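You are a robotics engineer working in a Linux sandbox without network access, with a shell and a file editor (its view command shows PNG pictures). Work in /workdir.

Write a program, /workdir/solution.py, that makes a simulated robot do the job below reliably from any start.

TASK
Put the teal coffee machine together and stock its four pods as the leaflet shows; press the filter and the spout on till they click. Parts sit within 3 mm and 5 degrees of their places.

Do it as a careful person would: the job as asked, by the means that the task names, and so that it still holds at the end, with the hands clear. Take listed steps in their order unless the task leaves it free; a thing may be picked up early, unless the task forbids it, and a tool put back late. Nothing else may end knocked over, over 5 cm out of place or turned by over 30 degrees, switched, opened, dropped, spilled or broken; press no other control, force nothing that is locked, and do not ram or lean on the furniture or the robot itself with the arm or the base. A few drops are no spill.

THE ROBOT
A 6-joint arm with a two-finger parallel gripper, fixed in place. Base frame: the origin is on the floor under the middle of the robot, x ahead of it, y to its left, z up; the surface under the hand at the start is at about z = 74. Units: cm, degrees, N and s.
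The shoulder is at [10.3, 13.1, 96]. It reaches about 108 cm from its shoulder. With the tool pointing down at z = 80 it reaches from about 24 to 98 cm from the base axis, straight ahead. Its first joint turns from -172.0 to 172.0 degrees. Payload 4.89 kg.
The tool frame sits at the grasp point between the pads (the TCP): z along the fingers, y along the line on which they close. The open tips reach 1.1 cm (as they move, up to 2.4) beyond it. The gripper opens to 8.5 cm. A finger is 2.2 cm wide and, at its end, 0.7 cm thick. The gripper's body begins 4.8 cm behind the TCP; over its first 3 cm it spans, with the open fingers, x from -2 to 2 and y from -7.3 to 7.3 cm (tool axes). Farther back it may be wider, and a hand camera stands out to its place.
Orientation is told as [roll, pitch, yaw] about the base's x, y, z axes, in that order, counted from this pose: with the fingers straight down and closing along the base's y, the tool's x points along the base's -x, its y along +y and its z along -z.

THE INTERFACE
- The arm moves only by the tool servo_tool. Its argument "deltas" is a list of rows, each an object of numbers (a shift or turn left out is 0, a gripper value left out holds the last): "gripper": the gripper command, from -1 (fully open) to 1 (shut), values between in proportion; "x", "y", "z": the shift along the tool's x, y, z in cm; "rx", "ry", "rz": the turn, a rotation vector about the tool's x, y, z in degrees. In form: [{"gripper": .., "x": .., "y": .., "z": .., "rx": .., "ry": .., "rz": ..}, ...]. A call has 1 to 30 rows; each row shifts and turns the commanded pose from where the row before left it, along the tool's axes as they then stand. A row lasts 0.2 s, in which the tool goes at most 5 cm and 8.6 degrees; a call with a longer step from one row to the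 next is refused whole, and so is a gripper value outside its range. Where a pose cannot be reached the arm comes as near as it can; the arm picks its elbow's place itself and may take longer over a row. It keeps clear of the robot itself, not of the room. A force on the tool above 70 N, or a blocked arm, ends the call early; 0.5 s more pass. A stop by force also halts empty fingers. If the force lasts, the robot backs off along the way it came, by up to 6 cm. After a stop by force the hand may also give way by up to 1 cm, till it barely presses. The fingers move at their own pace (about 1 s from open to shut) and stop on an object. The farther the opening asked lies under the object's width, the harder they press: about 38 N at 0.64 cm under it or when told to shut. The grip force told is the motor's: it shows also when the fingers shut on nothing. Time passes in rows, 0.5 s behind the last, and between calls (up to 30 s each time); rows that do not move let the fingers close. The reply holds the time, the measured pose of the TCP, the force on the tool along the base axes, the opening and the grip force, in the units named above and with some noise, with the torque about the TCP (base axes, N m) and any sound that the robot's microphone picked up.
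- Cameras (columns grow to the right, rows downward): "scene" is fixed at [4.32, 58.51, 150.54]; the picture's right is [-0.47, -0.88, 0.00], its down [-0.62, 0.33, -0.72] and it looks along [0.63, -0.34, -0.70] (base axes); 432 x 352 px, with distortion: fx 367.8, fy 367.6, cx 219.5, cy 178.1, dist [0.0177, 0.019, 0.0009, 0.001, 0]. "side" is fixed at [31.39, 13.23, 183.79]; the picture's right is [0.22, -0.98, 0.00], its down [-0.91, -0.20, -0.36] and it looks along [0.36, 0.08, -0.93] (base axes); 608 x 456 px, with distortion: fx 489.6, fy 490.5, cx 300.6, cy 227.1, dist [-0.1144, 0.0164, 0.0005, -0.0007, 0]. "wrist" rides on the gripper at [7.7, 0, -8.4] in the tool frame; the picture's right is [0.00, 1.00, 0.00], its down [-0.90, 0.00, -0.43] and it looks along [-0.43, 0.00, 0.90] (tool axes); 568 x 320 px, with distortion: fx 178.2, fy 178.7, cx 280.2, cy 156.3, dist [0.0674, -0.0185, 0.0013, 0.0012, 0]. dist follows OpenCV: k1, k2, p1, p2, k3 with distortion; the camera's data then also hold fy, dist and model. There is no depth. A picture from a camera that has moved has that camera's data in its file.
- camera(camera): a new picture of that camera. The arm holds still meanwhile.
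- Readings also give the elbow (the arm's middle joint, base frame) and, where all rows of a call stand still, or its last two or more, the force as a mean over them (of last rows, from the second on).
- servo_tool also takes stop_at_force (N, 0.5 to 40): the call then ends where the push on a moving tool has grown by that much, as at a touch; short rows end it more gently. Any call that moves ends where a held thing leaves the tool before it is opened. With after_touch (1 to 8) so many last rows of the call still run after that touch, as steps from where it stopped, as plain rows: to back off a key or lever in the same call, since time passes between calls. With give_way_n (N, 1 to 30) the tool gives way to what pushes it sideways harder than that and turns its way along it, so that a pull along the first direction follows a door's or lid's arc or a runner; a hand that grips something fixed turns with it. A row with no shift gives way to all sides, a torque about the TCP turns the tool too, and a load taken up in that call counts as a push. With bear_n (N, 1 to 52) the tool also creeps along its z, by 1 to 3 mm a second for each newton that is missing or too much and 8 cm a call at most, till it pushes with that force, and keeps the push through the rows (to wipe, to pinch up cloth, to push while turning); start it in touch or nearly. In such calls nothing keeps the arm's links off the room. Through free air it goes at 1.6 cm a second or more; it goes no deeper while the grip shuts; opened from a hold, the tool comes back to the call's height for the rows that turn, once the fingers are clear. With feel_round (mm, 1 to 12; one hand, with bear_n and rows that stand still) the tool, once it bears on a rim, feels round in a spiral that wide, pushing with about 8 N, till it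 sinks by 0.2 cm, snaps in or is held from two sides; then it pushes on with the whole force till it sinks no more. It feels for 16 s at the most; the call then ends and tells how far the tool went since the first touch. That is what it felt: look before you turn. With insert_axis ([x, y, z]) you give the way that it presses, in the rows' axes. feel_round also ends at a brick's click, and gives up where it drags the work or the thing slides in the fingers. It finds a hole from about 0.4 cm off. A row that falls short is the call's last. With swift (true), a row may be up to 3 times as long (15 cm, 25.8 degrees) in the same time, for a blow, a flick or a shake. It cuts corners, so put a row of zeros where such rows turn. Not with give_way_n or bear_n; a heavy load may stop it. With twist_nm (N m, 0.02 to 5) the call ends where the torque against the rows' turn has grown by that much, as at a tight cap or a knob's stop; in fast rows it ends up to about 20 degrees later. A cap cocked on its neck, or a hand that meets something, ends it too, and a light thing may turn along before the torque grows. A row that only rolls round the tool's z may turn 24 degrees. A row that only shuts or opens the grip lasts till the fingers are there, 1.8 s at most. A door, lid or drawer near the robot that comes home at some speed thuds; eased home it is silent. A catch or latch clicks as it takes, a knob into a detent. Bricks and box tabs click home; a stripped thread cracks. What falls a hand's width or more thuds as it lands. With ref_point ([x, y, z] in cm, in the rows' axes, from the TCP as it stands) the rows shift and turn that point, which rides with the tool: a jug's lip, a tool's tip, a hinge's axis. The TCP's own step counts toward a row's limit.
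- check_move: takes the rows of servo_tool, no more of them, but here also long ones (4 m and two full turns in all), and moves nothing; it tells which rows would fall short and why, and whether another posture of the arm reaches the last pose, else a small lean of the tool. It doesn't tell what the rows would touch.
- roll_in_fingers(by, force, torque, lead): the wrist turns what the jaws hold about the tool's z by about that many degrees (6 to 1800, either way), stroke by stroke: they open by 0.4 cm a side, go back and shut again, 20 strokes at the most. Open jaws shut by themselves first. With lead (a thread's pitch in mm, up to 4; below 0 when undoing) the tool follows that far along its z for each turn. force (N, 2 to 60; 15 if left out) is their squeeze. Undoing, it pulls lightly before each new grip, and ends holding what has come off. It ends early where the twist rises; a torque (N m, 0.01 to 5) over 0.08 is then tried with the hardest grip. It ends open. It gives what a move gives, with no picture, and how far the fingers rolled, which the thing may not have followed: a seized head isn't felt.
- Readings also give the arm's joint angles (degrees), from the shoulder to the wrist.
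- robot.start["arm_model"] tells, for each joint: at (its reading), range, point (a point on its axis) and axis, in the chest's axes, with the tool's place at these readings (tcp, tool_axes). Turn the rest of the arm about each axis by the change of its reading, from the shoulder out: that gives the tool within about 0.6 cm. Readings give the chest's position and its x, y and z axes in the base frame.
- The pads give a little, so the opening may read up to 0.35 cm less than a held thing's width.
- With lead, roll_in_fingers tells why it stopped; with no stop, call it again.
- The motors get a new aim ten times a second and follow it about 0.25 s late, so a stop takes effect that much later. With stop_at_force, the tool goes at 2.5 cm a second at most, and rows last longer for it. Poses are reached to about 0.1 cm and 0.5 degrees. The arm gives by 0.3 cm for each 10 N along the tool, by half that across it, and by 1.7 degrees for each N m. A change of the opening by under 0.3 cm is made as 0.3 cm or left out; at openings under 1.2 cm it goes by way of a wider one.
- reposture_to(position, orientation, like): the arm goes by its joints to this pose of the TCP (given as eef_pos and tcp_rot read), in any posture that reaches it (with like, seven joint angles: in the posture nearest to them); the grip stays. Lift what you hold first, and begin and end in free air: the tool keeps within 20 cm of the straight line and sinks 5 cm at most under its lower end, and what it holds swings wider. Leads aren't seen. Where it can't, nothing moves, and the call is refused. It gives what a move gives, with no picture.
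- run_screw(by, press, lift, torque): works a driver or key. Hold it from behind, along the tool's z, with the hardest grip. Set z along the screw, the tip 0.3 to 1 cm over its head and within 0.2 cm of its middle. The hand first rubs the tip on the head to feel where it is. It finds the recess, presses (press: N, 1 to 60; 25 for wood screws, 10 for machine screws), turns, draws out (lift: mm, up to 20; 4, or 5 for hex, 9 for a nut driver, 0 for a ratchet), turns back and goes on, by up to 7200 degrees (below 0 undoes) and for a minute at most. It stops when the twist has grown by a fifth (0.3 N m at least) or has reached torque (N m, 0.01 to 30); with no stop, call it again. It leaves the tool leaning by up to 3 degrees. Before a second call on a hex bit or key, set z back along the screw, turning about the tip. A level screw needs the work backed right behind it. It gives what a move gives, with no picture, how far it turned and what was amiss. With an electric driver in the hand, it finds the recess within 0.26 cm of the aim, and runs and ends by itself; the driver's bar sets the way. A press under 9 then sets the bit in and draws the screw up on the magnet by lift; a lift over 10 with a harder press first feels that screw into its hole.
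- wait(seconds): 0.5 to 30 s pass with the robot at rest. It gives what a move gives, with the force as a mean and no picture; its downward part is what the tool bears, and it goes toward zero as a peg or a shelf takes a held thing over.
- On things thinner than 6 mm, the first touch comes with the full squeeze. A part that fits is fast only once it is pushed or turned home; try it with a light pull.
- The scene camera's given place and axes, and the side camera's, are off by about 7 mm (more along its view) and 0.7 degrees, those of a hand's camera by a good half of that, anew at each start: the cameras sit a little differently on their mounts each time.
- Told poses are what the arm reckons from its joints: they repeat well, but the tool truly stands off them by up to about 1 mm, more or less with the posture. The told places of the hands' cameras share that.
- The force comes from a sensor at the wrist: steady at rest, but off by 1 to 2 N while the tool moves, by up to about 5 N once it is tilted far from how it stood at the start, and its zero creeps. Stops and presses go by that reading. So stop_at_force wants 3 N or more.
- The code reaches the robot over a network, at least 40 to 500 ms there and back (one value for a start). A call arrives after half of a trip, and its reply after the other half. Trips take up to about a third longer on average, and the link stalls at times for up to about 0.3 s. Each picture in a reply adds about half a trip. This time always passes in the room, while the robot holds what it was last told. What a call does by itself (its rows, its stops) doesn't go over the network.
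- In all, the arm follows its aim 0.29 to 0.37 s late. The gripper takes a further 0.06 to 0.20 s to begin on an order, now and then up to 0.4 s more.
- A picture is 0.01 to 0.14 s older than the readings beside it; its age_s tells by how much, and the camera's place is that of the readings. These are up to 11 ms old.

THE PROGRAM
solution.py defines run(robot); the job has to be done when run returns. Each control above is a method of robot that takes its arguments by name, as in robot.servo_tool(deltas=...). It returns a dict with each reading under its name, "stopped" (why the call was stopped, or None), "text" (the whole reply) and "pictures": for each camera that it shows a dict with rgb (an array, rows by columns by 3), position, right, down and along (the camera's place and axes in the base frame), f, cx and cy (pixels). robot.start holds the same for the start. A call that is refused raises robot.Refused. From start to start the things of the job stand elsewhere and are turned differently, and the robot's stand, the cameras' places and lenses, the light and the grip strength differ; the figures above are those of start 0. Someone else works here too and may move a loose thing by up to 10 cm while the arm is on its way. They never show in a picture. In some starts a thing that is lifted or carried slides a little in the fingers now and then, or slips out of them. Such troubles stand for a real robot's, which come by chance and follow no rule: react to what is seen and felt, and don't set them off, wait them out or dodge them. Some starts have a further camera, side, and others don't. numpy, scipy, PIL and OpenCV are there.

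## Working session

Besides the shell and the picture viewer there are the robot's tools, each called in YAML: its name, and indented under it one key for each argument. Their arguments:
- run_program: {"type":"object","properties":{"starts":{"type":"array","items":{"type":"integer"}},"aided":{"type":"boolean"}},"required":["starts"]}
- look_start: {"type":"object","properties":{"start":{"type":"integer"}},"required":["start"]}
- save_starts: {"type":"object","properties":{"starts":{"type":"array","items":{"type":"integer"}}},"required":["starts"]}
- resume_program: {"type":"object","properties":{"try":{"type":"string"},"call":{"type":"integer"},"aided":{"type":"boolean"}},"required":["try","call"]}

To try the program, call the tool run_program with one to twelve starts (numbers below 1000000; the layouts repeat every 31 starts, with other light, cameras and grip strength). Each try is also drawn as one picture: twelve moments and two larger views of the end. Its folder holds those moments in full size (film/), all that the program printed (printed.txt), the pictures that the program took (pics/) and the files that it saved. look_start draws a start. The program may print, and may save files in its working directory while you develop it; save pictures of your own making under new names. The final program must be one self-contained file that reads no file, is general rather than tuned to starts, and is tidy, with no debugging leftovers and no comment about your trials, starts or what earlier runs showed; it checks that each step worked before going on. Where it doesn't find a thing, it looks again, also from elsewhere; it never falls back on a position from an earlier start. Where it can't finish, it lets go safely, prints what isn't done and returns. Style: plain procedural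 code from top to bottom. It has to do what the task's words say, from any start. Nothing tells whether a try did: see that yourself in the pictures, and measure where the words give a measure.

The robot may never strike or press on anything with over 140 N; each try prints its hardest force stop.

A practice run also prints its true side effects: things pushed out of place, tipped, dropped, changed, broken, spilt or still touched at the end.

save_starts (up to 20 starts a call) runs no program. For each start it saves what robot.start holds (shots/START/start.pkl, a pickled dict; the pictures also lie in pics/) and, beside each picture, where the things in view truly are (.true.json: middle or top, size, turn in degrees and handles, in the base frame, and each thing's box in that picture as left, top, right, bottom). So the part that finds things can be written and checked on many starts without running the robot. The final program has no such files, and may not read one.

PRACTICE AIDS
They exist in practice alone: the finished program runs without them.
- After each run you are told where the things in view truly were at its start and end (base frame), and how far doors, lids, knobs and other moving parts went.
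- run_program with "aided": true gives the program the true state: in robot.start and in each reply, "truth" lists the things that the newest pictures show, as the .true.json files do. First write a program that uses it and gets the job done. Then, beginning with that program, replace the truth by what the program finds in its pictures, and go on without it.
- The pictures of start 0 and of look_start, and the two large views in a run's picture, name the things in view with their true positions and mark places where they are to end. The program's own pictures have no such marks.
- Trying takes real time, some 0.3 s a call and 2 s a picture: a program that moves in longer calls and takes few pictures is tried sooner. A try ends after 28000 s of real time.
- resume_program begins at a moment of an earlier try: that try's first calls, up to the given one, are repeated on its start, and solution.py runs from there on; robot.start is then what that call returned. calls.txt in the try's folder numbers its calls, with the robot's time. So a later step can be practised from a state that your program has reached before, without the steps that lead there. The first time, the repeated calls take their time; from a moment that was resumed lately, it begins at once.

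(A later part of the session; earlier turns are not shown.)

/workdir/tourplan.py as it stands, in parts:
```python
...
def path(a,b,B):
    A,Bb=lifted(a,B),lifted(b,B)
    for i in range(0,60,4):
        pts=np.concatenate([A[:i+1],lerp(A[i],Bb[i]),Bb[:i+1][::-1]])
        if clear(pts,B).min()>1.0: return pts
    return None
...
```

View /workdir/v/end_a.png

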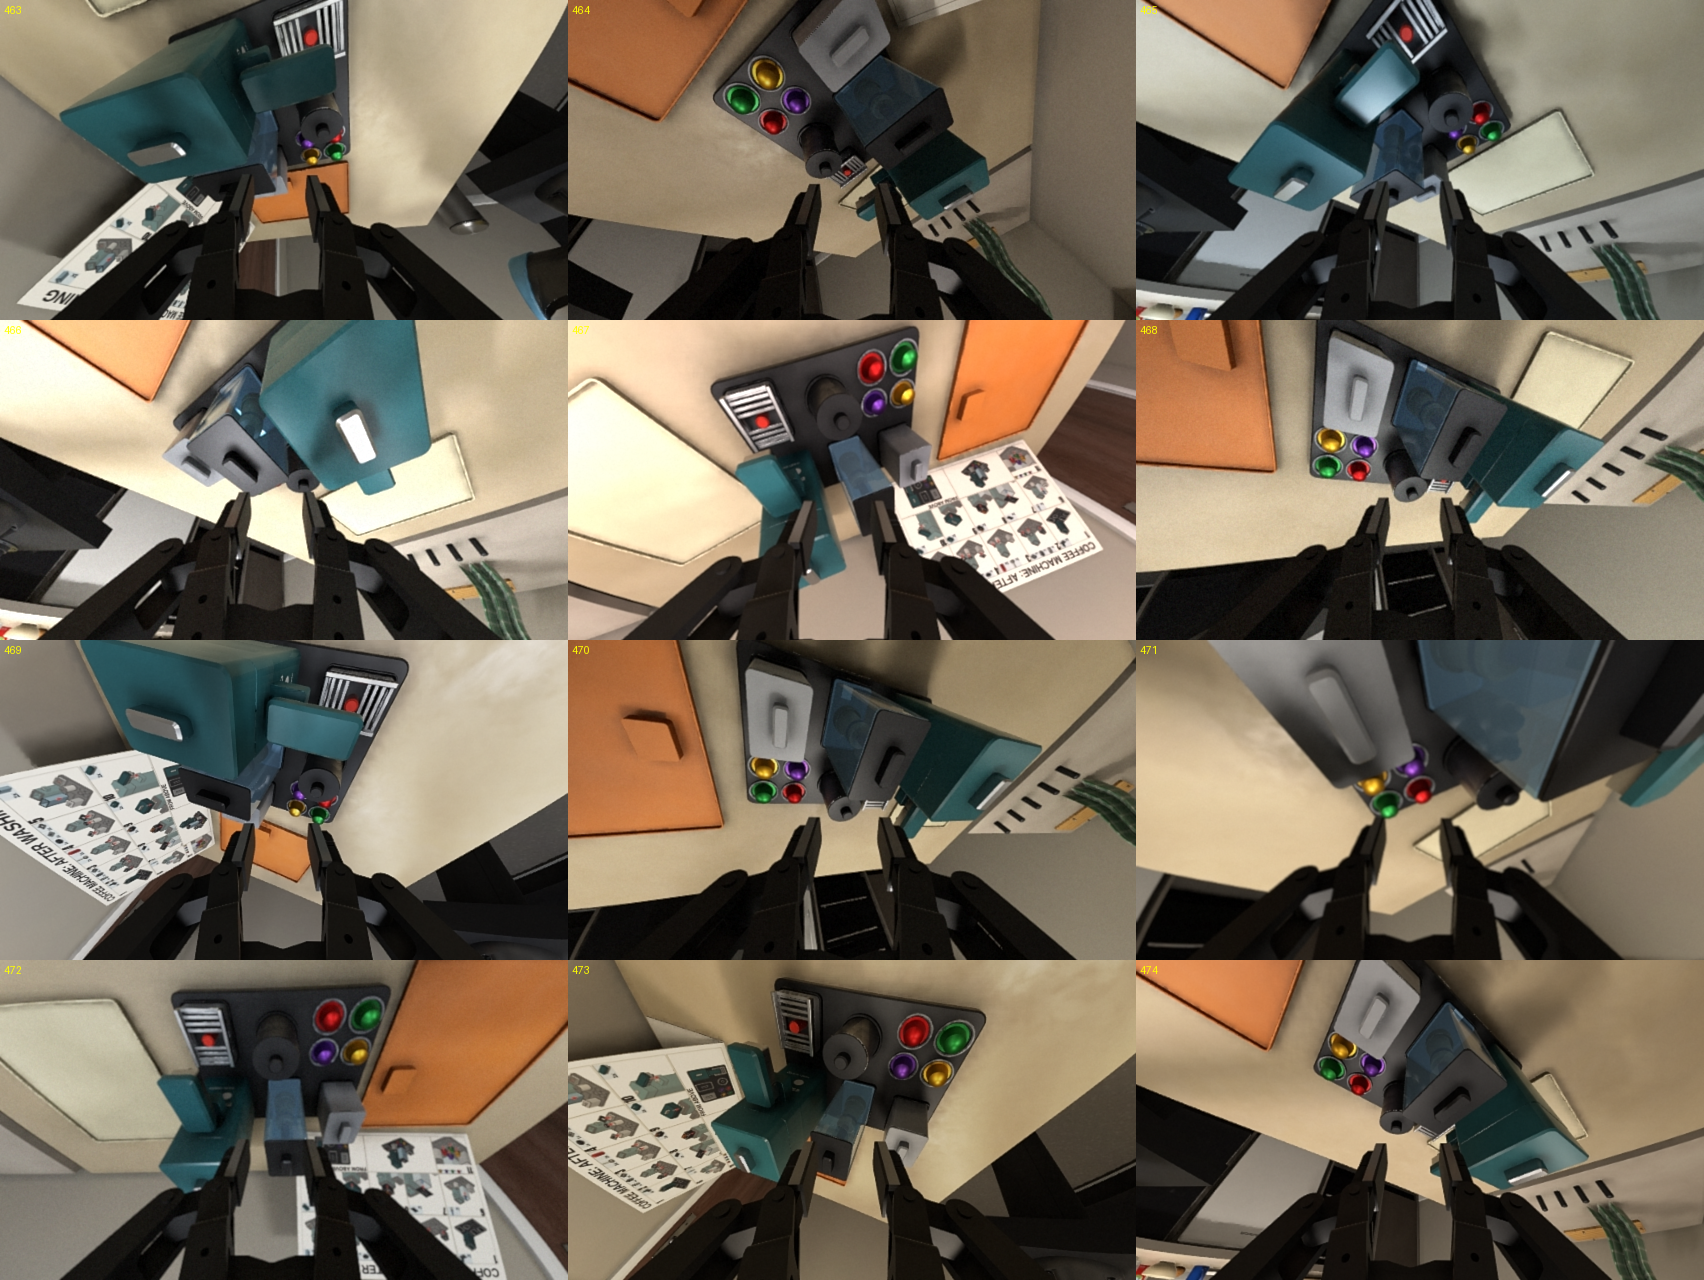

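View /workdir/v/end_s.png

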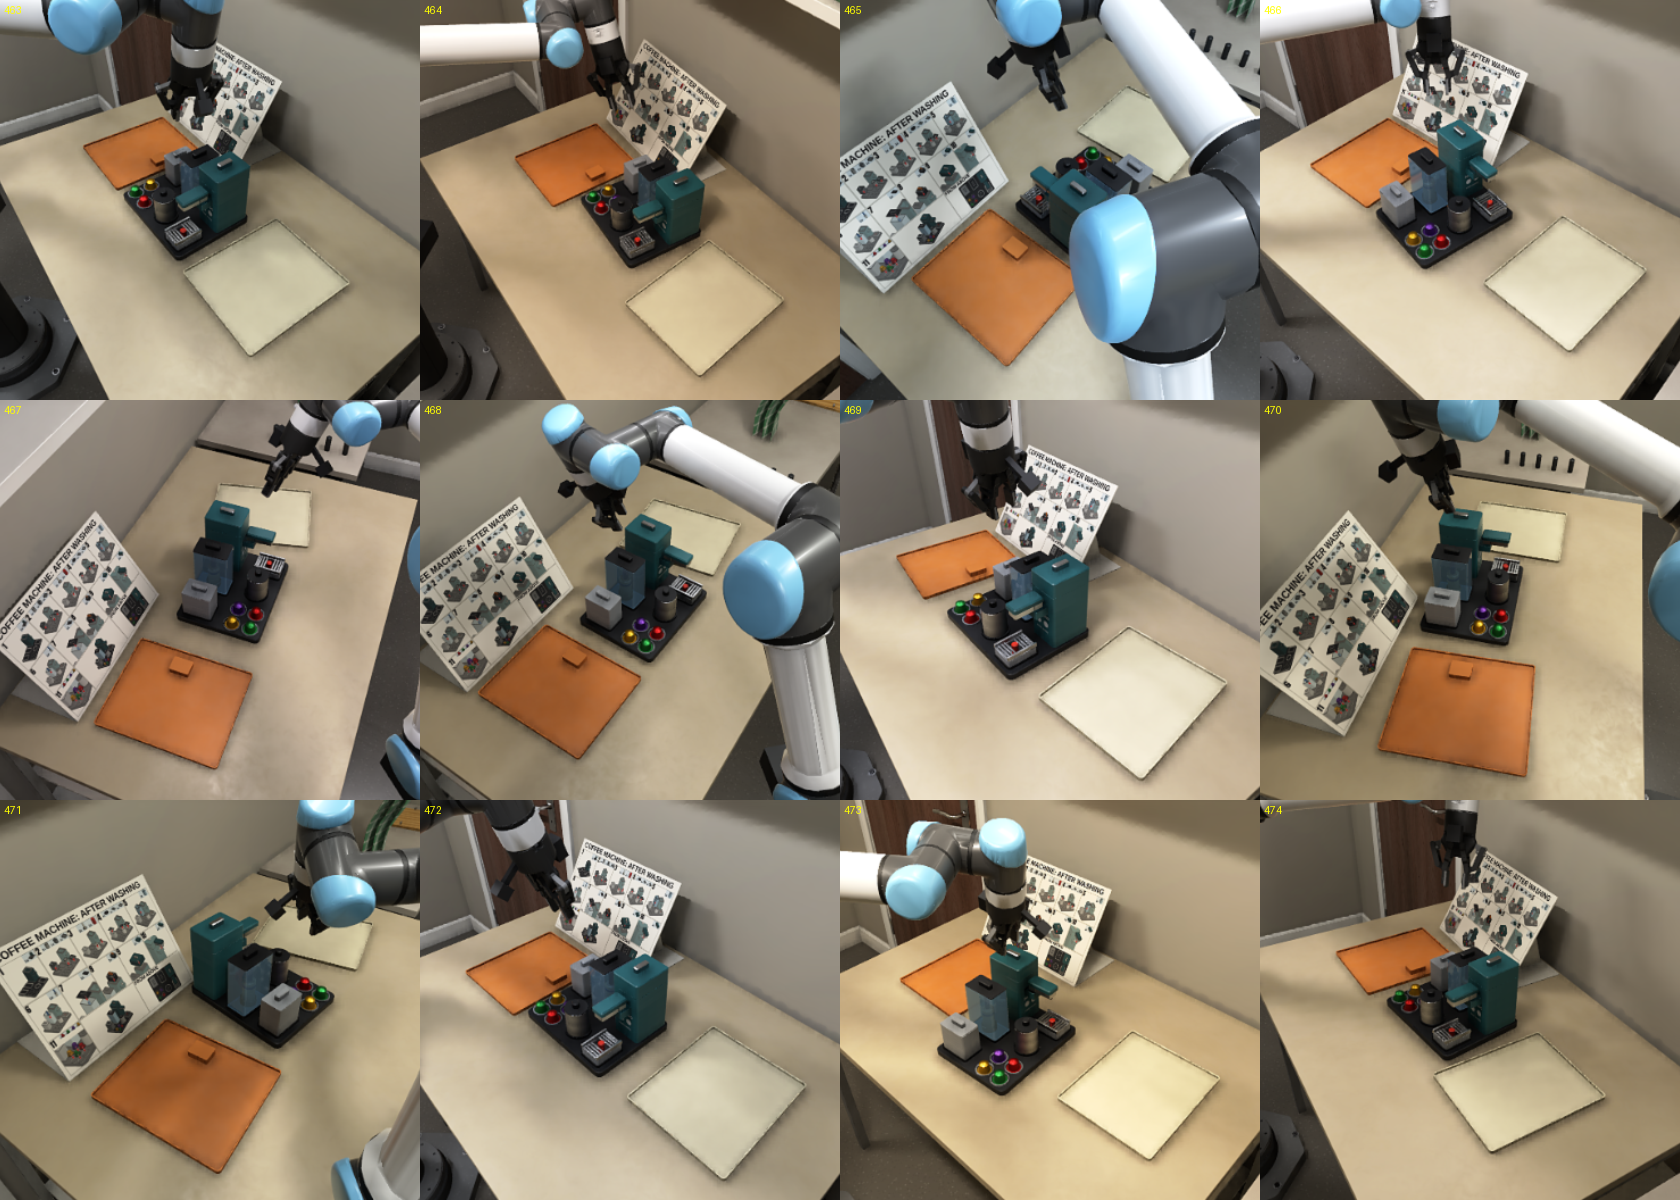

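```bash
cd /workdir && wc solution.py && sed -n 1,520p solution.py
```

```text
 2010 13079 98302 solution.py
"""Assemble the teal coffee machine and stock its pods, as its leaflet shows.

Every part has a small geometric model.  The hand camera finds the parts by
matching those models' outlines and colours, a planner picks a grasp that the
arm can use both where the part lies and where it belongs (setting the part
down in between where no single grasp will do), and each part is seated by
feel and then checked in a new picture.  Units: cm, degrees, N.
"""
import re
from contextlib import suppress
from functools import lru_cache
from types import SimpleNamespace

import cv2
import numpy as np
from scipy.ndimage import gaussian_filter1d, maximum_filter1d, minimum_filter1d
from scipy.spatial import ConvexHull
from scipy.spatial.transform import Rotation


class Trouble(Exception):
    """A step did not work out as planned."""


class Bumped(Trouble):
    """The arm or its load touched something on its way."""


class OutOfReach(Trouble):
    """The camera can't be brought to see a point."""


# ---------------------------------------------------------------- geometry

X, Y, Z = np.eye(3)


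def length(v):
    return np.sqrt(np.einsum('...i,...i', v, v))


def unit(v):
    v = np.asarray(v, float)
    return v / (length(v)[..., None] + 1e-12)


def turn(axis, degrees):
    return Rotation.from_rotvec(np.radians(degrees)[..., None] * np.asarray(axis)).as_matrix()


def pose(position=(0, 0, 0), rotation=np.eye(3)):
    """4 x 4 transform(s) from position(s) and rotation matrices."""
    position, rotation = np.asarray(position, float), np.asarray(rotation, float)
    out = np.zeros(np.broadcast_shapes(position.shape[:-1], rotation.shape[:-2]) + (4, 4))
    out[..., :3, :3], out[..., :3, 3], out[..., 3, 3] = rotation, position, 1
    return out


def spins(count):
    """Equally spaced turns about z."""
    return pose(rotation=turn(Z, np.arange(count) * 360 / count))


def inverse(T):
    back = np.swapaxes(T[..., :3, :3], -1, -2)
    return pose(-(back @ T[..., :3, 3:])[..., 0], back)


def apply(T, points):
    origin = T[:3, 3] if T.ndim == 2 else T[..., None, :3, 3]
    return np.asarray(points, float) @ np.swapaxes(T[..., :3, :3], -1, -2) + origin


def shifted(T, by):
    return pose(T[..., :3, 3] + by, T[..., :3, :3])


def nudged(T, step, pivot=(0, 0, 0)):
    """T shifted by step[:3] and turned by step[3:] about its own point pivot."""
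    spin = Rotation.from_rotvec(np.radians(step[3:6])).as_matrix()
    centre = apply(T, pivot)
    return pose(centre + step[:3] + spin @ (T[:3, 3] - centre), spin @ T[:3, :3])


def step_between(A, B):
    """Shift and rotation vector that take A to B, along A's own axes."""
    D = inverse(A) @ B
    return np.r_[D[:3, 3], Rotation.from_matrix(D[:3, :3]).as_rotvec(degrees=True)]


def straight(A, B, count):
    """Poses on the straight way from A to B, both included."""
    step, share = step_between(A, B), np.linspace(0, 1, count + 1)[:, None]
    return A @ pose(share * step[:3], Rotation.from_rotvec(share * step[3:], True).as_matrix())


def angle_between(A, B):
    trace = (A[..., :3, :3] * B[..., :3, :3]).sum((-1, -2))
    return np.degrees(np.arccos(np.clip((trace - 1) / 2, -1, 1)))


def tilt_of(T):
    return np.degrees(np.arccos(np.clip(T[..., 2, 2], -1, 1)))


def swing(a, b):
    """The smallest rotation that takes direction a to direction b."""
    axis = np.cross(a, b) if abs(a @ b) < 0.999999 else np.cross(a, [0.0, 0.8, 0.6])
    return turn(unit(axis), np.degrees(np.arccos(np.clip(a @ b, -1, 1))))


def outline(hx, hy, r, z, at=(0, 0)):
    """Corners of a rounded rectangle with half sides hx, hy (a circle if both equal r)."""
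    r = max(min(r, hx, hy), 0.02)
    steps = 8 if hx == hy else 3
    points = []
    for quarter, (sx, sy) in enumerate([(1, 1), (-1, 1), (-1, -1), (1, -1)]):
        a = (quarter + np.arange(steps + (hx != hy)) / steps) * np.pi / 2
        points.append(np.c_[at[0] + sx * (hx - r) + r * np.cos(a),
                            at[1] + sy * (hy - r) + r * np.sin(a), np.full(len(a), z)])
    return np.concatenate(points)


def ring(r, z, at=(0, 0)):
    return outline(r, r, r, z, at)


def block(hx, hy, r, z0, z1, colour=None, at=(0, 0), bevel=0.0, foot=0.0, taper=0.0, wall=0.0, mouth=1):
    """An upright rounded block, bevelled at top and foot.

    With a wall it is hollow, and open at the top (mouth 1) or below (mouth -1)."""
    levels = sorted({(foot, z0), (0.0, z0 + foot), (taper, z1 - bevel), (taper + bevel, z1)})
    corners = np.concatenate([outline(hx - d, hy - d, r - d, z, at) for d, z in levels])
    hull = ConvexHull(corners)
    half = np.array([hx - taper / 2, hy - taper / 2, (z1 - z0) / 2])
    return SimpleNamespace(hull=hull, planes=np.unique(hull.equations.round(5), axis=0),
                           centre=np.array([*at, (z0 + z1) / 2]), half=half,
                           rounding=min(r, *half[:2]), wall=wall, mouth=mouth, colour=colour,
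                           radius=length(half) + taper)


def post(r, z0, z1, colour=None, **shape):
    return block(r, r, r, z0, z1, colour, **shape)


def distance_to(solid, points):
    """Signed distance of points from a block."""
    offset = np.abs(points - solid.centre) - solid.half
    x, y, end = offset[..., 0] + solid.rounding, offset[..., 1] + solid.rounding, offset[..., 2]
    side = np.hypot(x.clip(0), y.clip(0)) + np.minimum(np.maximum(x, y), 0) - solid.rounding
    distance = np.hypot(side.clip(0), end.clip(0)) + np.minimum(np.maximum(side, end), 0)
    if solid.wall:
        over_floor = solid.mouth * (points[..., 2] - solid.centre[2]) + solid.half[2]
        distance = np.maximum(distance, np.minimum(-side, over_floor) - solid.wall)
    return distance


def hidden_by(solid, eye, points):
    """Which points a block hides from the eye (both in the block's frame)."""
    rays = eye - points
    nearest = np.clip(((solid.centre - points) * rays).sum(1) / (rays * rays).sum(1), 0, 1)
    close = length(points + nearest[:, None] * rays - solid.centre) < solid.radius
    out = np.zeros(len(points), bool)
    if close.any():
        height = points[close] @ solid.planes[:, :3].T + solid.planes[:, 3] + 0.03
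        climb = rays[close] @ solid.planes[:, :3].T + 1e-12
        enter = np.where(climb < 0, -height / climb, 0).max(1)
        leave = np.where(climb > 0, -height / climb, 1)
        by_mouth = (solid.wall > 0) & (solid.mouth * solid.planes[leave.argmin(1), 2] > 0.9)
        out[close] = (enter < leave.min(1)) & ~(by_mouth & (height.max(1) < 0))
    return out


def edge_samples(blocks, lines, spacing):
    """Points along all edges, with their direction, two face normals and share of length."""
    edges = []
    for hull in [solid.hull for solid in blocks]:
        normals = hull.equations[:, :3]
        edges += [(*hull.points[np.delete(face, k)], normals[i], normals[j])
                  for i, face in enumerate(hull.simplices) for k, j in enumerate(hull.neighbors[i])
                  if i < j and normals[i] @ normals[j] < 0.9999]
    for line in lines:
        edges += [(a, b, Z, -Z) for a, b in zip(line, np.roll(line, -1, 0))]
    rows = []
    for a, b, first, second in edges:
        count = int(np.ceil(length(b - a) / spacing - 0.01))
        rows += [np.r_[a + (b - a) * (k + 0.5) / count, unit(b - a), first, second,
                       length(b - a) / count] for k in range(count)]
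    rows = np.array(rows)
    return SimpleNamespace(at=rows[:, :3], along=rows[:, 3:6], first=rows[:, 6:9],
                           second=rows[:, 9:12], length=rows[:, 12])


def skin_samples(blocks, count):
    """Points spread evenly over the blocks' faces, with their normal and colour, and those not in a mouth."""
    random = np.random.default_rng(0)
    faces = np.concatenate([b.hull.points[b.hull.simplices] for b in blocks])
    normals = np.concatenate([b.hull.equations[:, :3] for b in blocks])
    colours = np.concatenate([[b.colour or ''] * len(b.hull.simplices) for b in blocks])
    area = np.cumsum(length(np.cross(faces[:, 1] - faces[:, 0], faces[:, 2] - faces[:, 0])))
    chosen = np.searchsorted(area, (np.arange(count) + 0.5) * area[-1] / count)
    at = (random.dirichlet([1, 1, 1], count)[:, :, None] * faces[chosen]).sum(1)
    solid = np.min([distance_to(b, at) for b in blocks], 0) < 0.2
    return SimpleNamespace(at=at, normal=normals[chosen], colour=colours[chosen], solid=at[solid])

# ---------------------------------------------------------------- the things

TABLE = 74.0        # height of the table top
TRAY = 0.4          # height of a tray's floor over it
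PLATE = 2.2         # height of the machine's base plate
STAND = 1.6         # height of the block that the spout may rest on
ROUND = 24          # turns that stand for a round part's symmetry


def model(blocks, lines=(), turns=2, grips=(0,), pinches=(), spacing=0.35):
    """A thing made of blocks.  Its origin is under its middle and its long side runs along y.

    grips: the blocks to close the fingers round, best first.  pinches: further pieces to
    take it by where it has fallen over, each with the direction in which the fingers close."""
    lines = list(lines) + [outline(*(b.half[:2] - b.wall), b.rounding - b.wall,
                                   b.centre[2] + b.mouth * (b.half[2] + 0.01), b.centre)
                           for b in blocks if b.wall]
    corners = np.concatenate([b.hull.points for b in blocks])
    centre = (corners.min(0) + corners.max(0)) / 2
    holds = [(blocks[k] if isinstance(k, int) else k, across, 2 * rank)
             for rank, k in enumerate(grips) for across in (X, Y)[:1 if turns == ROUND else 2]]
    return SimpleNamespace(
        blocks=blocks, turns=turns, corners=corners, holds=holds + [(*pinch, 6) for pinch in pinches],
        centre=centre, radius=length(corners - centre).max(),
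        balance=np.average([b.centre for b in blocks], 0, [b.half.prod() for b in blocks]),
        edges=edge_samples(blocks, lines, spacing), skin=skin_samples(blocks, 400))


def vessel(body, *others, **details):
    """An open box, which can also be pinched by a wall."""
    (hx, hy, hz), z, half = body.half, body.centre[2], body.wall / 2
    walls = [(block(half, hy - 0.8, 0, z - hz, z + hz, at=(hx - half, 0)), X),
             (block(hx - 0.8, half, 0, z - hz, z + hz, at=(0, hy - half)), Y)]
    return model([body, *others], pinches=walls, **details)


def handle(z, colour):
    return block(0.69, 1.99, 0.35, z, z + 1.4, colour, bevel=0.2)


def rim(at, hx, hy, r=0.45):
    return block(hx + 0.35, hy + 0.35, r + 0.35, PLATE, PLATE + 0.5, at=at, wall=0.22)


def lid(hx, hy, colour):
    return model([block(hx, hy, 0.45, 0.6, 0.9, colour), handle(0.9, colour),
                  block(hx - 0.28, hy - 0.28, 0.25, 0, 0.6, foot=0.2)],
                 grips=[1, 0], pinches=[(block(hx - 0.5, hy - 0.5, 0.2, 0, 0.9), Z)])


def pod(colour):
    return model([post(1.45, 0.1, 2.3, colour, taper=0.25), post(1.2, 2.3, 2.8, colour, taper=1.0),
                  post(1.82, 0, 0.1, colour)], turns=ROUND, pinches=[(post(1.85, -0.45, 0.6), X)])


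POD_RINGS = {'red': (-6.9, -8.5), 'green': (-11.9, -8.5),
             'purple': (-6.9, -3.5), 'gold': (-11.9, -3.5)}
JUG, BOX, DRIP, TANK, TOWER, PEG = (0.5, -6.2), (-10.2, 6.2), (10, -6.8), (-0.5, 6), (10, 6), (10, -1.2)

MODELS = {
    'machine': model(
        [block(14.58, 11.78, 1.4, 0.42, PLATE, 'black', bevel=0.18), block(9, 7, 1, 0, 0.42),
         block(3.98, 5.19, 0.82, PLATE, 16.2, 'teal', TOWER, wall=0.3),
         block(3.68, 4.88, 0.5, 11.4, 17.0, None, TOWER, bevel=0.18, wall=1.0),
         block(2.2, 1.65, 0.3, 11.2, 13.2, 'teal', (10, -0.84)),
         block(0.68, 0.48, 0.1, 13.2, 14.7, None, PEG, bevel=0.25),
         rim(JUG, 2.9, 2.9, 2.9), rim(BOX, 2.8, 4.0), rim(DRIP, 2.9, 3.8), rim(TANK, 2.9, 4.7)],
        [ring(r, z, at) for at in POD_RINGS.values() for r, z in ((2.3, 2.68), (1.94, 2.57))],
        turns=1, spacing=0.5),
    'leaflet': model([block(21, 14.85, 0.1, -0.2, 0, 'white')],
                     [outline(4.2, 3.35, 0.4, 0, (12, -10.35)), outline(3.9, 3.15, 0, 0, (-16.1, -10.55))],
                     turns=1, spacing=1.0),
    'jug': model([post(2.9, 0, 7.42, 'steel', wall=0.25, foot=0.13)], turns=ROUND),
    'pod box': vessel(block(2.8, 4.0, 0.55, 0, 8, 'slate', wall=0.3)),
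    'drip tray': vessel(block(2.9, 3.8, 0.53, 0, 2.2, 'grey', wall=0.3, foot=0.23),
                        lines=[outline(2.62, 3.52, 0.2, 0.42)]),
    'whisk': model([post(1.86, 0, 0.8, 'steel', bevel=0.07), post(0.76, 0.8, 1.7, 'white'),
                    post(0.65, 1.7, 6.2, 'white', bevel=0.2)], turns=ROUND, grips=[2]),
    'float': model([post(0.8, 0, 2.8, 'red', bevel=0.2)], turns=ROUND),
    'round lid': model([post(2.9, 0.7, 0.86, 'black'), post(0.89, 0.86, 2.4, 'black', bevel=0.2),
                        post(2.55, 0, 0.7, foot=0.2)],
                       turns=ROUND, grips=[1], pinches=[(post(2.35, 0, 0.9), Z), (post(2.9, 0.2, 1.3), X)]),
    'box lid': lid(2.8, 4.0, 'grey'),
    'cup grid': model(
        [block(0.23, 3.8, 0.1, 0.6, 1.7, 'steel', (x, 0)) for x in (-2.65, 2.65)]
        + [block(2.5, 0.2, 0.02, 0.8, 0.9, 'steel', (0, side * y))
           for side in (-1, 1) for y in (1.2, 2.0, 2.8, 3.6)]
        + [block(0.15, 3.5, 0.1, 0, 0.6, None, (x, 0)) for x in (-2.45, 2.45)],
        grips=[block(2.88, 3.8, 0.1, 0.6, 1.7)]),
    'tank': vessel(block(2.9, 4.7, 0.55, 0, 14, 'clear', wall=0.08, foot=0.1)),
    'socket': model([post(1.8, 0.2, 1.6, 'clear', wall=0.15)]),    # it shows on the tank's floor
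    'filter': model([post(1.6, 0, 7, 'white', bevel=0.2, foot=0.3),
                     post(0.7, 7, 12.7, 'blue', bevel=0.2)],
                    [ring(1.62, z) for z in (5.2, 6.1)], turns=ROUND, grips=[1, 0]),
    'tank lid': lid(2.9, 4.7, 'black'),
    'brew unit': model([block(2.53, 3.74, 0.3, 0, 5.05, 'black', bevel=0.25),
                        block(0.7, 2.0, 0.4, 5.05, 6.6, 'orange', bevel=0.2)],
                       [ring(0.57, 5.3, (x, y)) for x in (-1.6, 1.6) for y in (-2.5, 2.5)],
                       grips=[1, 0]),
    'hood': vessel(block(4.0, 5.2, 0.8, 0, 3.7, 'teal', bevel=0.2, wall=0.22, mouth=-1),
                   handle(3.7, 'steel'), grips=[1]),
    'spout': model([block(1.8, 3.8, 0.55, 1.6, 2.8, 'teal', bevel=0.3),
                    block(1.4, 3.57, 0.2, 0, 1.6, None, (0, 0.12)),
                    post(0.47, -1.1, 0, 'black', at=(0, -2.5), foot=0.15)], turns=1, grips=[0, 1]),
    **{colour + ' pod': pod(colour) for colour in POD_RINGS},
}
DARK, LIGHT = -1, 1
MARKS = {   # what tells a part's ends apart: place, outward normal, step to either side, shade
    'float': [((0, 0, 0), -Z, 0.6 * aside, DARK) for aside in (X, Y)],
    'spout': [((1.4 * s, 1.3, z), s * X, 0.4 * Y, DARK) for s in (-1, 1) for z in (0.3, 0.7, 1.1)]
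    + [((0.47 * s, -2.5, -0.5), s * X, 0.9 * Y, DARK) for s in (-1, 1)]
    + [((0, -2.97, -0.5), -Y, 0.9 * X, DARK), ((0, -2.5, -1.1), -Z, 0.9 * X, DARK),
       ((0, 2.5, 0), -Z, 1.1 * X, DARK)],
    **{name: [(b.centre + (b.half - 0.1) * aside + b.mouth * b.half * Z, b.mouth * Z, 0.45 * aside, LIGHT)
              for b in MODELS[name].blocks[:1] for aside in (X, -X, Y, -Y)]
       for name in ('jug', 'pod box', 'drip tray', 'hood')}}
SPOUT_HOLE = np.array([0, 2.5, 0])
TOPPLY = ('float', 'spout')                          # these may lie any way up
LEAFLET_LEAN = pose((0, 7.43, 13.06), turn(X, 60))   # the sheet, from the middle of its foot
TABLE_TOP = (-31, 88), (-58, 18)                     # the table's edges, from there too
WALL_GAP = 16, 22                                    # least and greatest distance of the wall
WALL = [block(200, 20, 1, 0, 200, at=(0, 20)), block(200, 34, 1, 69, 100, at=(0, -4))]      # with its shelf


def seat(at, z, on, depth, click=False):
    """A part's place on the machine, what carries it there, and how deep it goes in."""
    return SimpleNamespace(place=pose((*at, z)), on=on, depth=depth, click=click)


STEPS = {   # in the leaflet's order
    'drip tray': seat(DRIP, PLATE, 'machine', 0.6),
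    'jug': seat(JUG, PLATE, 'machine', 0.6),
    'pod box': seat(BOX, PLATE, 'machine', 0.6),
    'float': seat(DRIP, PLATE + 0.4, 'drip tray', 1.8),
    'whisk': seat(JUG, PLATE + 0.4, 'jug', 7.1),
    'cup grid': seat(DRIP, PLATE + 1.6, 'drip tray', 1.5),
    'round lid': seat(JUG, PLATE + 6.9, 'jug', 0.6),
    'box lid': seat(BOX, PLATE + 7.4, 'pod box', 0.6),
    'tank': seat(TANK, PLATE, 'machine', 0.6),
    'filter': seat(TANK, PLATE + 0.4, 'tank', 13.6, click=True),
    'tank lid': seat(TANK, PLATE + 13.4, 'tank', 0.6),
    'brew unit': seat(TOWER, 12.5, 'machine', 4.5),
    'hood': seat(TOWER, 16.2, 'machine', 2.4),
    'spout': seat((PEG[0], PEG[1] - 2.5), 13.2, 'machine', 1.5, click=True),
    **{colour + ' pod': seat(at, PLATE, 'machine', 0.6) for colour, at in POD_RINGS.items()},
}

# ---------------------------------------------------------------- the arm

SHOULDER = np.array([6.0, 0.0, 96.0])
UPPER, FORE, OFFSET, WRIST, HAND = 42.5, 39.2, 13.4, 10.0, 24.2
LOWEST = np.radians([-100, -45, 4, -40, 20, -164])
HIGHEST = np.radians([150, 108, 150, 250, 160, 164])
WIDEST = 8.5
DOWNWARD = np.diag([-1.0, 1.0, -1.0])


def arm_points(joints):
    """The tool's pose, the elbow, the forearm's end and the wrist's middle for joint angles."""
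    q = np.moveaxis(joints, -1, 0)[..., None]
    out = X * np.cos(q[0]) + Y * np.sin(q[0])
    left = np.cross(Z, out)
    pitch = q[1] + q[2] - q[3]
    upper, fore, back, link = [out * np.sin(a) + Z * np.cos(a)
                               for a in (q[1], q[1] + q[2], pitch, pitch + np.pi / 2)]
    elbow = SHOULDER + UPPER * upper
    end = elbow + FORE * fore
    wrist = end + OFFSET * left + WRIST * link
    z = left * np.cos(q[4]) - back * np.sin(q[4])
    x = -link * np.cos(q[5]) - np.cross(z, link) * np.sin(q[5])
    tool = pose(wrist + HAND * z, np.stack([x, np.cross(z, x), z], -1))
    return SimpleNamespace(tool=tool, elbow=elbow, end=end, wrist=wrist, left=left, link=link)


def joints_for(tools):
    """Joint angles for tool poses, and whether the arm can take them."""
    x, z = tools[..., :3, 0], tools[..., :3, 2]
    wrist = tools[..., :3, 3] - HAND * z - SHOULDER
    q0 = (np.arctan2(wrist[..., 1], wrist[..., 0])
          - np.arcsin(np.minimum(OFFSET / length(wrist[..., :2]), 1)))
    out = X * np.cos(q0)[..., None] + Y * np.sin(q0)[..., None]
    left = np.cross(Z, out)
    link = unit(np.cross(z, left))
    end = wrist - WRIST * link
    r, h = (end * out).sum(-1), end[..., 2]
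    q2 = np.arccos(np.clip((r * r + h * h - UPPER ** 2 - FORE ** 2) / (2 * UPPER * FORE), -1, 1))
    q1 = np.arctan2(r, h) - np.arctan2(FORE * np.sin(q2), UPPER + FORE * np.cos(q2))
    q3 = q1 + q2 - np.arctan2(-link[..., 2], (link * out).sum(-1))
    q4 = np.arccos(np.clip((z * left).sum(-1), -1, 1))
    q5 = np.arctan2(-(x * np.cross(z, link)).sum(-1), -(x * link).sum(-1))
    joints = np.stack([q0, q1, q2, q3, q4, q5], -1)
    meets_body = (q0 > np.radians(24)) & (q1 < np.radians(-12))
    return joints, ((joints > LOWEST) & (joints < HIGHEST)).all(-1) & ~meets_body


def tip_depth(width):
    """How far the finger tips reach beyond the TCP at an opening."""
    return np.sqrt(5.75 ** 2 - (width / 2 - 0.57) ** 2) - 3.3


def ball_row(a, b, radius, count):
    return np.c_[np.linspace(a, b, count), np.full(count, radius)]


@lru_cache(None)
def hand_balls(width):
    """Balls (x, y, z, radius) that fill the gripper and its camera at an opening."""
    tip, half = tip_depth(width), width / 2
    bend = np.interp(width, [0, WIDEST], [0.68, -0.12])
    knee_y, knee_z = 3.06 + 3.17 * np.cos(bend), -8.35 + 3.17 * np.sin(bend)
    balls = [ball_row([0, 0, -10.2], [0, 0, -26], 3.95, 8),
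             ball_row([4.5, 0, -11.5], [6.5, 0, -10.5], 1.1, 2),
             ball_row([-4.3, 0, -9.3], [-4.3, 0, -11.7], 2.2, 2), [[8.3, 0, -9.7, 2.4]]]
    for s in (-1, 1):
        pad = s * (half + 0.38)
        balls += [ball_row([x, pad, tip - 0.35], [x, pad, tip - 3.6], 0.38, 6)
                  for x in (-0.75, 0, 0.75)]
        for x in (-0.7, 0.7):
            balls += [ball_row([x, s * (half + 0.9), tip - 3.2], [x, s * (half + 2.4), tip - 5], 0.7, 3),
                      ball_row([x, s * (half + 2.5), tip - 5.9], [x, s * knee_y, knee_z], 0.75, 4)]
        balls += [ball_row([x, s * (half + 0.75), tip - 4.45], [x, s * 1.6, -7.4], 0.7, 4)
                  for x in (-1.3, 0, 1.3)]
        balls += [[[0, s * 4.4, -8.2, 1.3], [0, s * 1.3, -7.0, 2.1]]]
    return np.concatenate(balls)


def gap_to(blocks, T, centres, radii):
    """For each row of balls, its least distance from the blocks at T (exact below 6 cm)."""
    gaps = np.full(centres.shape[:2], 6.0)
    for solid in blocks:
        near = length(centres - apply(T, solid.centre)) < solid.radius + radii + 6
        if near.any():
            local = apply(inverse(T), centres[near])
            distance = distance_to(solid, local) - np.broadcast_to(radii, near.shape)[near]
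            gaps[near] = np.minimum(gaps[near], distance)
    return gaps.min(1)


def bench(w):
    """The frame of table and wall, at the leaflet's foot."""
    return w.where['leaflet'] @ inverse(LEAFLET_LEAN)


def room_for(w, centres, radii, ignore=()):
    """For each row of balls, its least distance from the known things and the wall."""
    gap = np.full(len(centres), 6.0)
    if 'leaflet' in w.where:
        gap = gap_to(WALL, bench(w) @ pose(w.wall * Y), centres, radii)
    low, high = centres.min((0, 1)) - 6 - np.max(radii), centres.max((0, 1)) + 6 + np.max(radii)
    for name, T in w.where.items():
        thing = MODELS[name]
        middle = apply(T, thing.centre)
        if name not in ignore and length(middle - middle.clip(low, high)) < thing.radius:
            gap = np.minimum(gap, gap_to(thing.blocks, T, centres, radii))
    return gap


def clearance(w, tools, width, load=None, ignore=()):
    """The room left round arm, hand and load at each tool pose; -9 where the arm can't go."""
    joints, able = joints_for(tools)
    gaps = np.full(len(tools), -9.0)
    if not able.any():
        return gaps
    tools, arm = tools[able], arm_points(joints[able])
    balls = hand_balls(round(width, 1))
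    if load is not None:
        balls = np.r_[balls, np.c_[load, np.zeros(len(load))]]
    forearm = np.linspace(arm.elbow, arm.end, 10, axis=1)[:, 3:]
    links = np.stack([arm.end + k * arm.left for k in (-2.5, 4, 7.5, 10.5)]
                     + [arm.wrist - k * arm.link for k in (3.3, 6.6, 10, 12.5)], 1)
    centres = np.concatenate([apply(tools, balls[:, :3]), forearm, links], 1)
    radii = np.r_[balls[:, 3], np.full(15, 4.6)]
    gap = (centres[..., 2] - radii).min(1) - w.floor
    own = apply(tools, [[0, 0, 0], [0, 0, -9], [8, 0, -10]])
    gap = np.minimum(gap, length(own[:, :, None] - forearm[:, None]).min((1, 2)) - 10)
    gap = np.minimum(gap, length(own[..., :2] - SHOULDER[:2]).min(1) - 24)
    free = gap > -0.5
    if free.any():
        gap[free] = np.minimum(gap[free], room_for(w, centres[free], radii, ignore))
        for height in (w.dropped / 2, w.dropped) if w.dropped else ():  # it may lie on top of anything
            above = room_for(w, centres[free] - height * Z, radii, ['leaflet'])
            gap[free] = np.minimum(gap[free], above.clip(0))
    gaps[able] = gap
    return gaps


def load_points(w):
    """Points on the held part, in the tool's frame."""
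    if w.held is None:
        return None
    thing = MODELS[w.held.name]
    return apply(w.held.pose, np.r_[thing.corners[::3], thing.skin.at[::4]])


def note_reply(w, reply):
    """Keep the newest readings, and notice if the held part is gone."""
    w.reply = reply
    rotation = Rotation.from_euler('xyz', reply['tcp_rot'], degrees=True).as_matrix() @ DOWNWARD
    w.tool = pose(reply['eef_pos'], rotation)
    w.width = float(np.clip(reply['gripper_width'], 0, WIDEST))
    w.clicked |= bool(re.search('heard:.*(snap|click)', reply['text']))
    if w.held and ('left the tool' in reply['text'] or w.width < w.held.width / 2 - 0.3):
        name, width, w.held = w.held.name, w.held.width, None
        w.hint[name], w.dropped, w.aim = w.tool[:3, 3], 1.7 * MODELS[name].radius, w.tool
        set_opening(w, width)       # it may still hang between the fingers
        raise Trouble(f'the {name} slipped out of the fingers')


def servo(w, tools, settle=2, **options):
    """Send the tool through these poses, one per row.  False if it was stopped on the way.

    w.aim follows the commanded pose, which the arm meets only to about a millimetre."""
    tools = list(tools) + [tools[-1]] * settle
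    for first in range(0, len(tools), 30):
        way = [w.aim] + tools[first:first + 30]
```

```bash
cd /workdir && cat runs/030_start469/calls.txt | awk '{print $4}' | sort | uniq -c; ls runs/030_start469/pics | wc -l; cat runs/030_start469/pics/$(ls runs/030_start469/pics | grep json | tail -1)
```

```text
    131 camera
    315 servo_tool
268
{"position": [78.68, 6.42, 104.67], "right": [-0.552, -0.7761, -0.3049], "down": [-0.7307, 0.2739, 0.6254], "along": [-0.4019, 0.568, -0.7183], "f": 178.2, "cx": 280.2, "cy": 156.3, "fy": 178.7, "dist": [0.0674, -0.0185, 0.0013, 0.0012, 0], "model": "radial", "age_s": 0.016}# notes (dev only)
```

```bash
cd /workdir && cat > endf.py <<'EOF'
import sys,glob,os,json,numpy as np,cv2
from PIL import Image,ImageDraw
run=sys.argv[1]
ds=sorted(glob.glob(f'runs/{run}_start*'))
W=Image.new('RGB',(568*3,320*((len(ds)+2)//3)))
for i,d in enumerate(ds):
    ps=sorted(glob.glob(d+'/pics/*_wrist.png'),key=lambda p:int(os.path.basename(p).split('_')[0]))
    sc=[]
    for p in ps:
        a=np.array(Image.open(p).convert('RGB'));h=cv2.cvtColor(a,cv2.COLOR_RGB2HSV)
        m=(h[...,0]>104)&(h[...,0]<116)&(h[...,1]>150)&(h[...,2]>90)
        sc.append(int(m[20:230,150:420].sum()))
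    sc=np.array(sc);k=int(np.argmax(sc))
    big=[j for j in range(k,min(k+12,len(ps))) if sc[j]>0.5*sc[k]]
    k=big[-1]+int(sys.argv[2])
    im=Image.open(ps[k]).convert('RGB');ImageDraw.Draw(im).text((4,4),d[-3:]+' '+os.path.basename(ps[k]),fill=(255,255,0))
    W.paste(im,(568*(i%3),320*(i//3)))
W.save('v/end_f.png')
EOF
python3 endf.py 030 1
```

```text
(no output)
```

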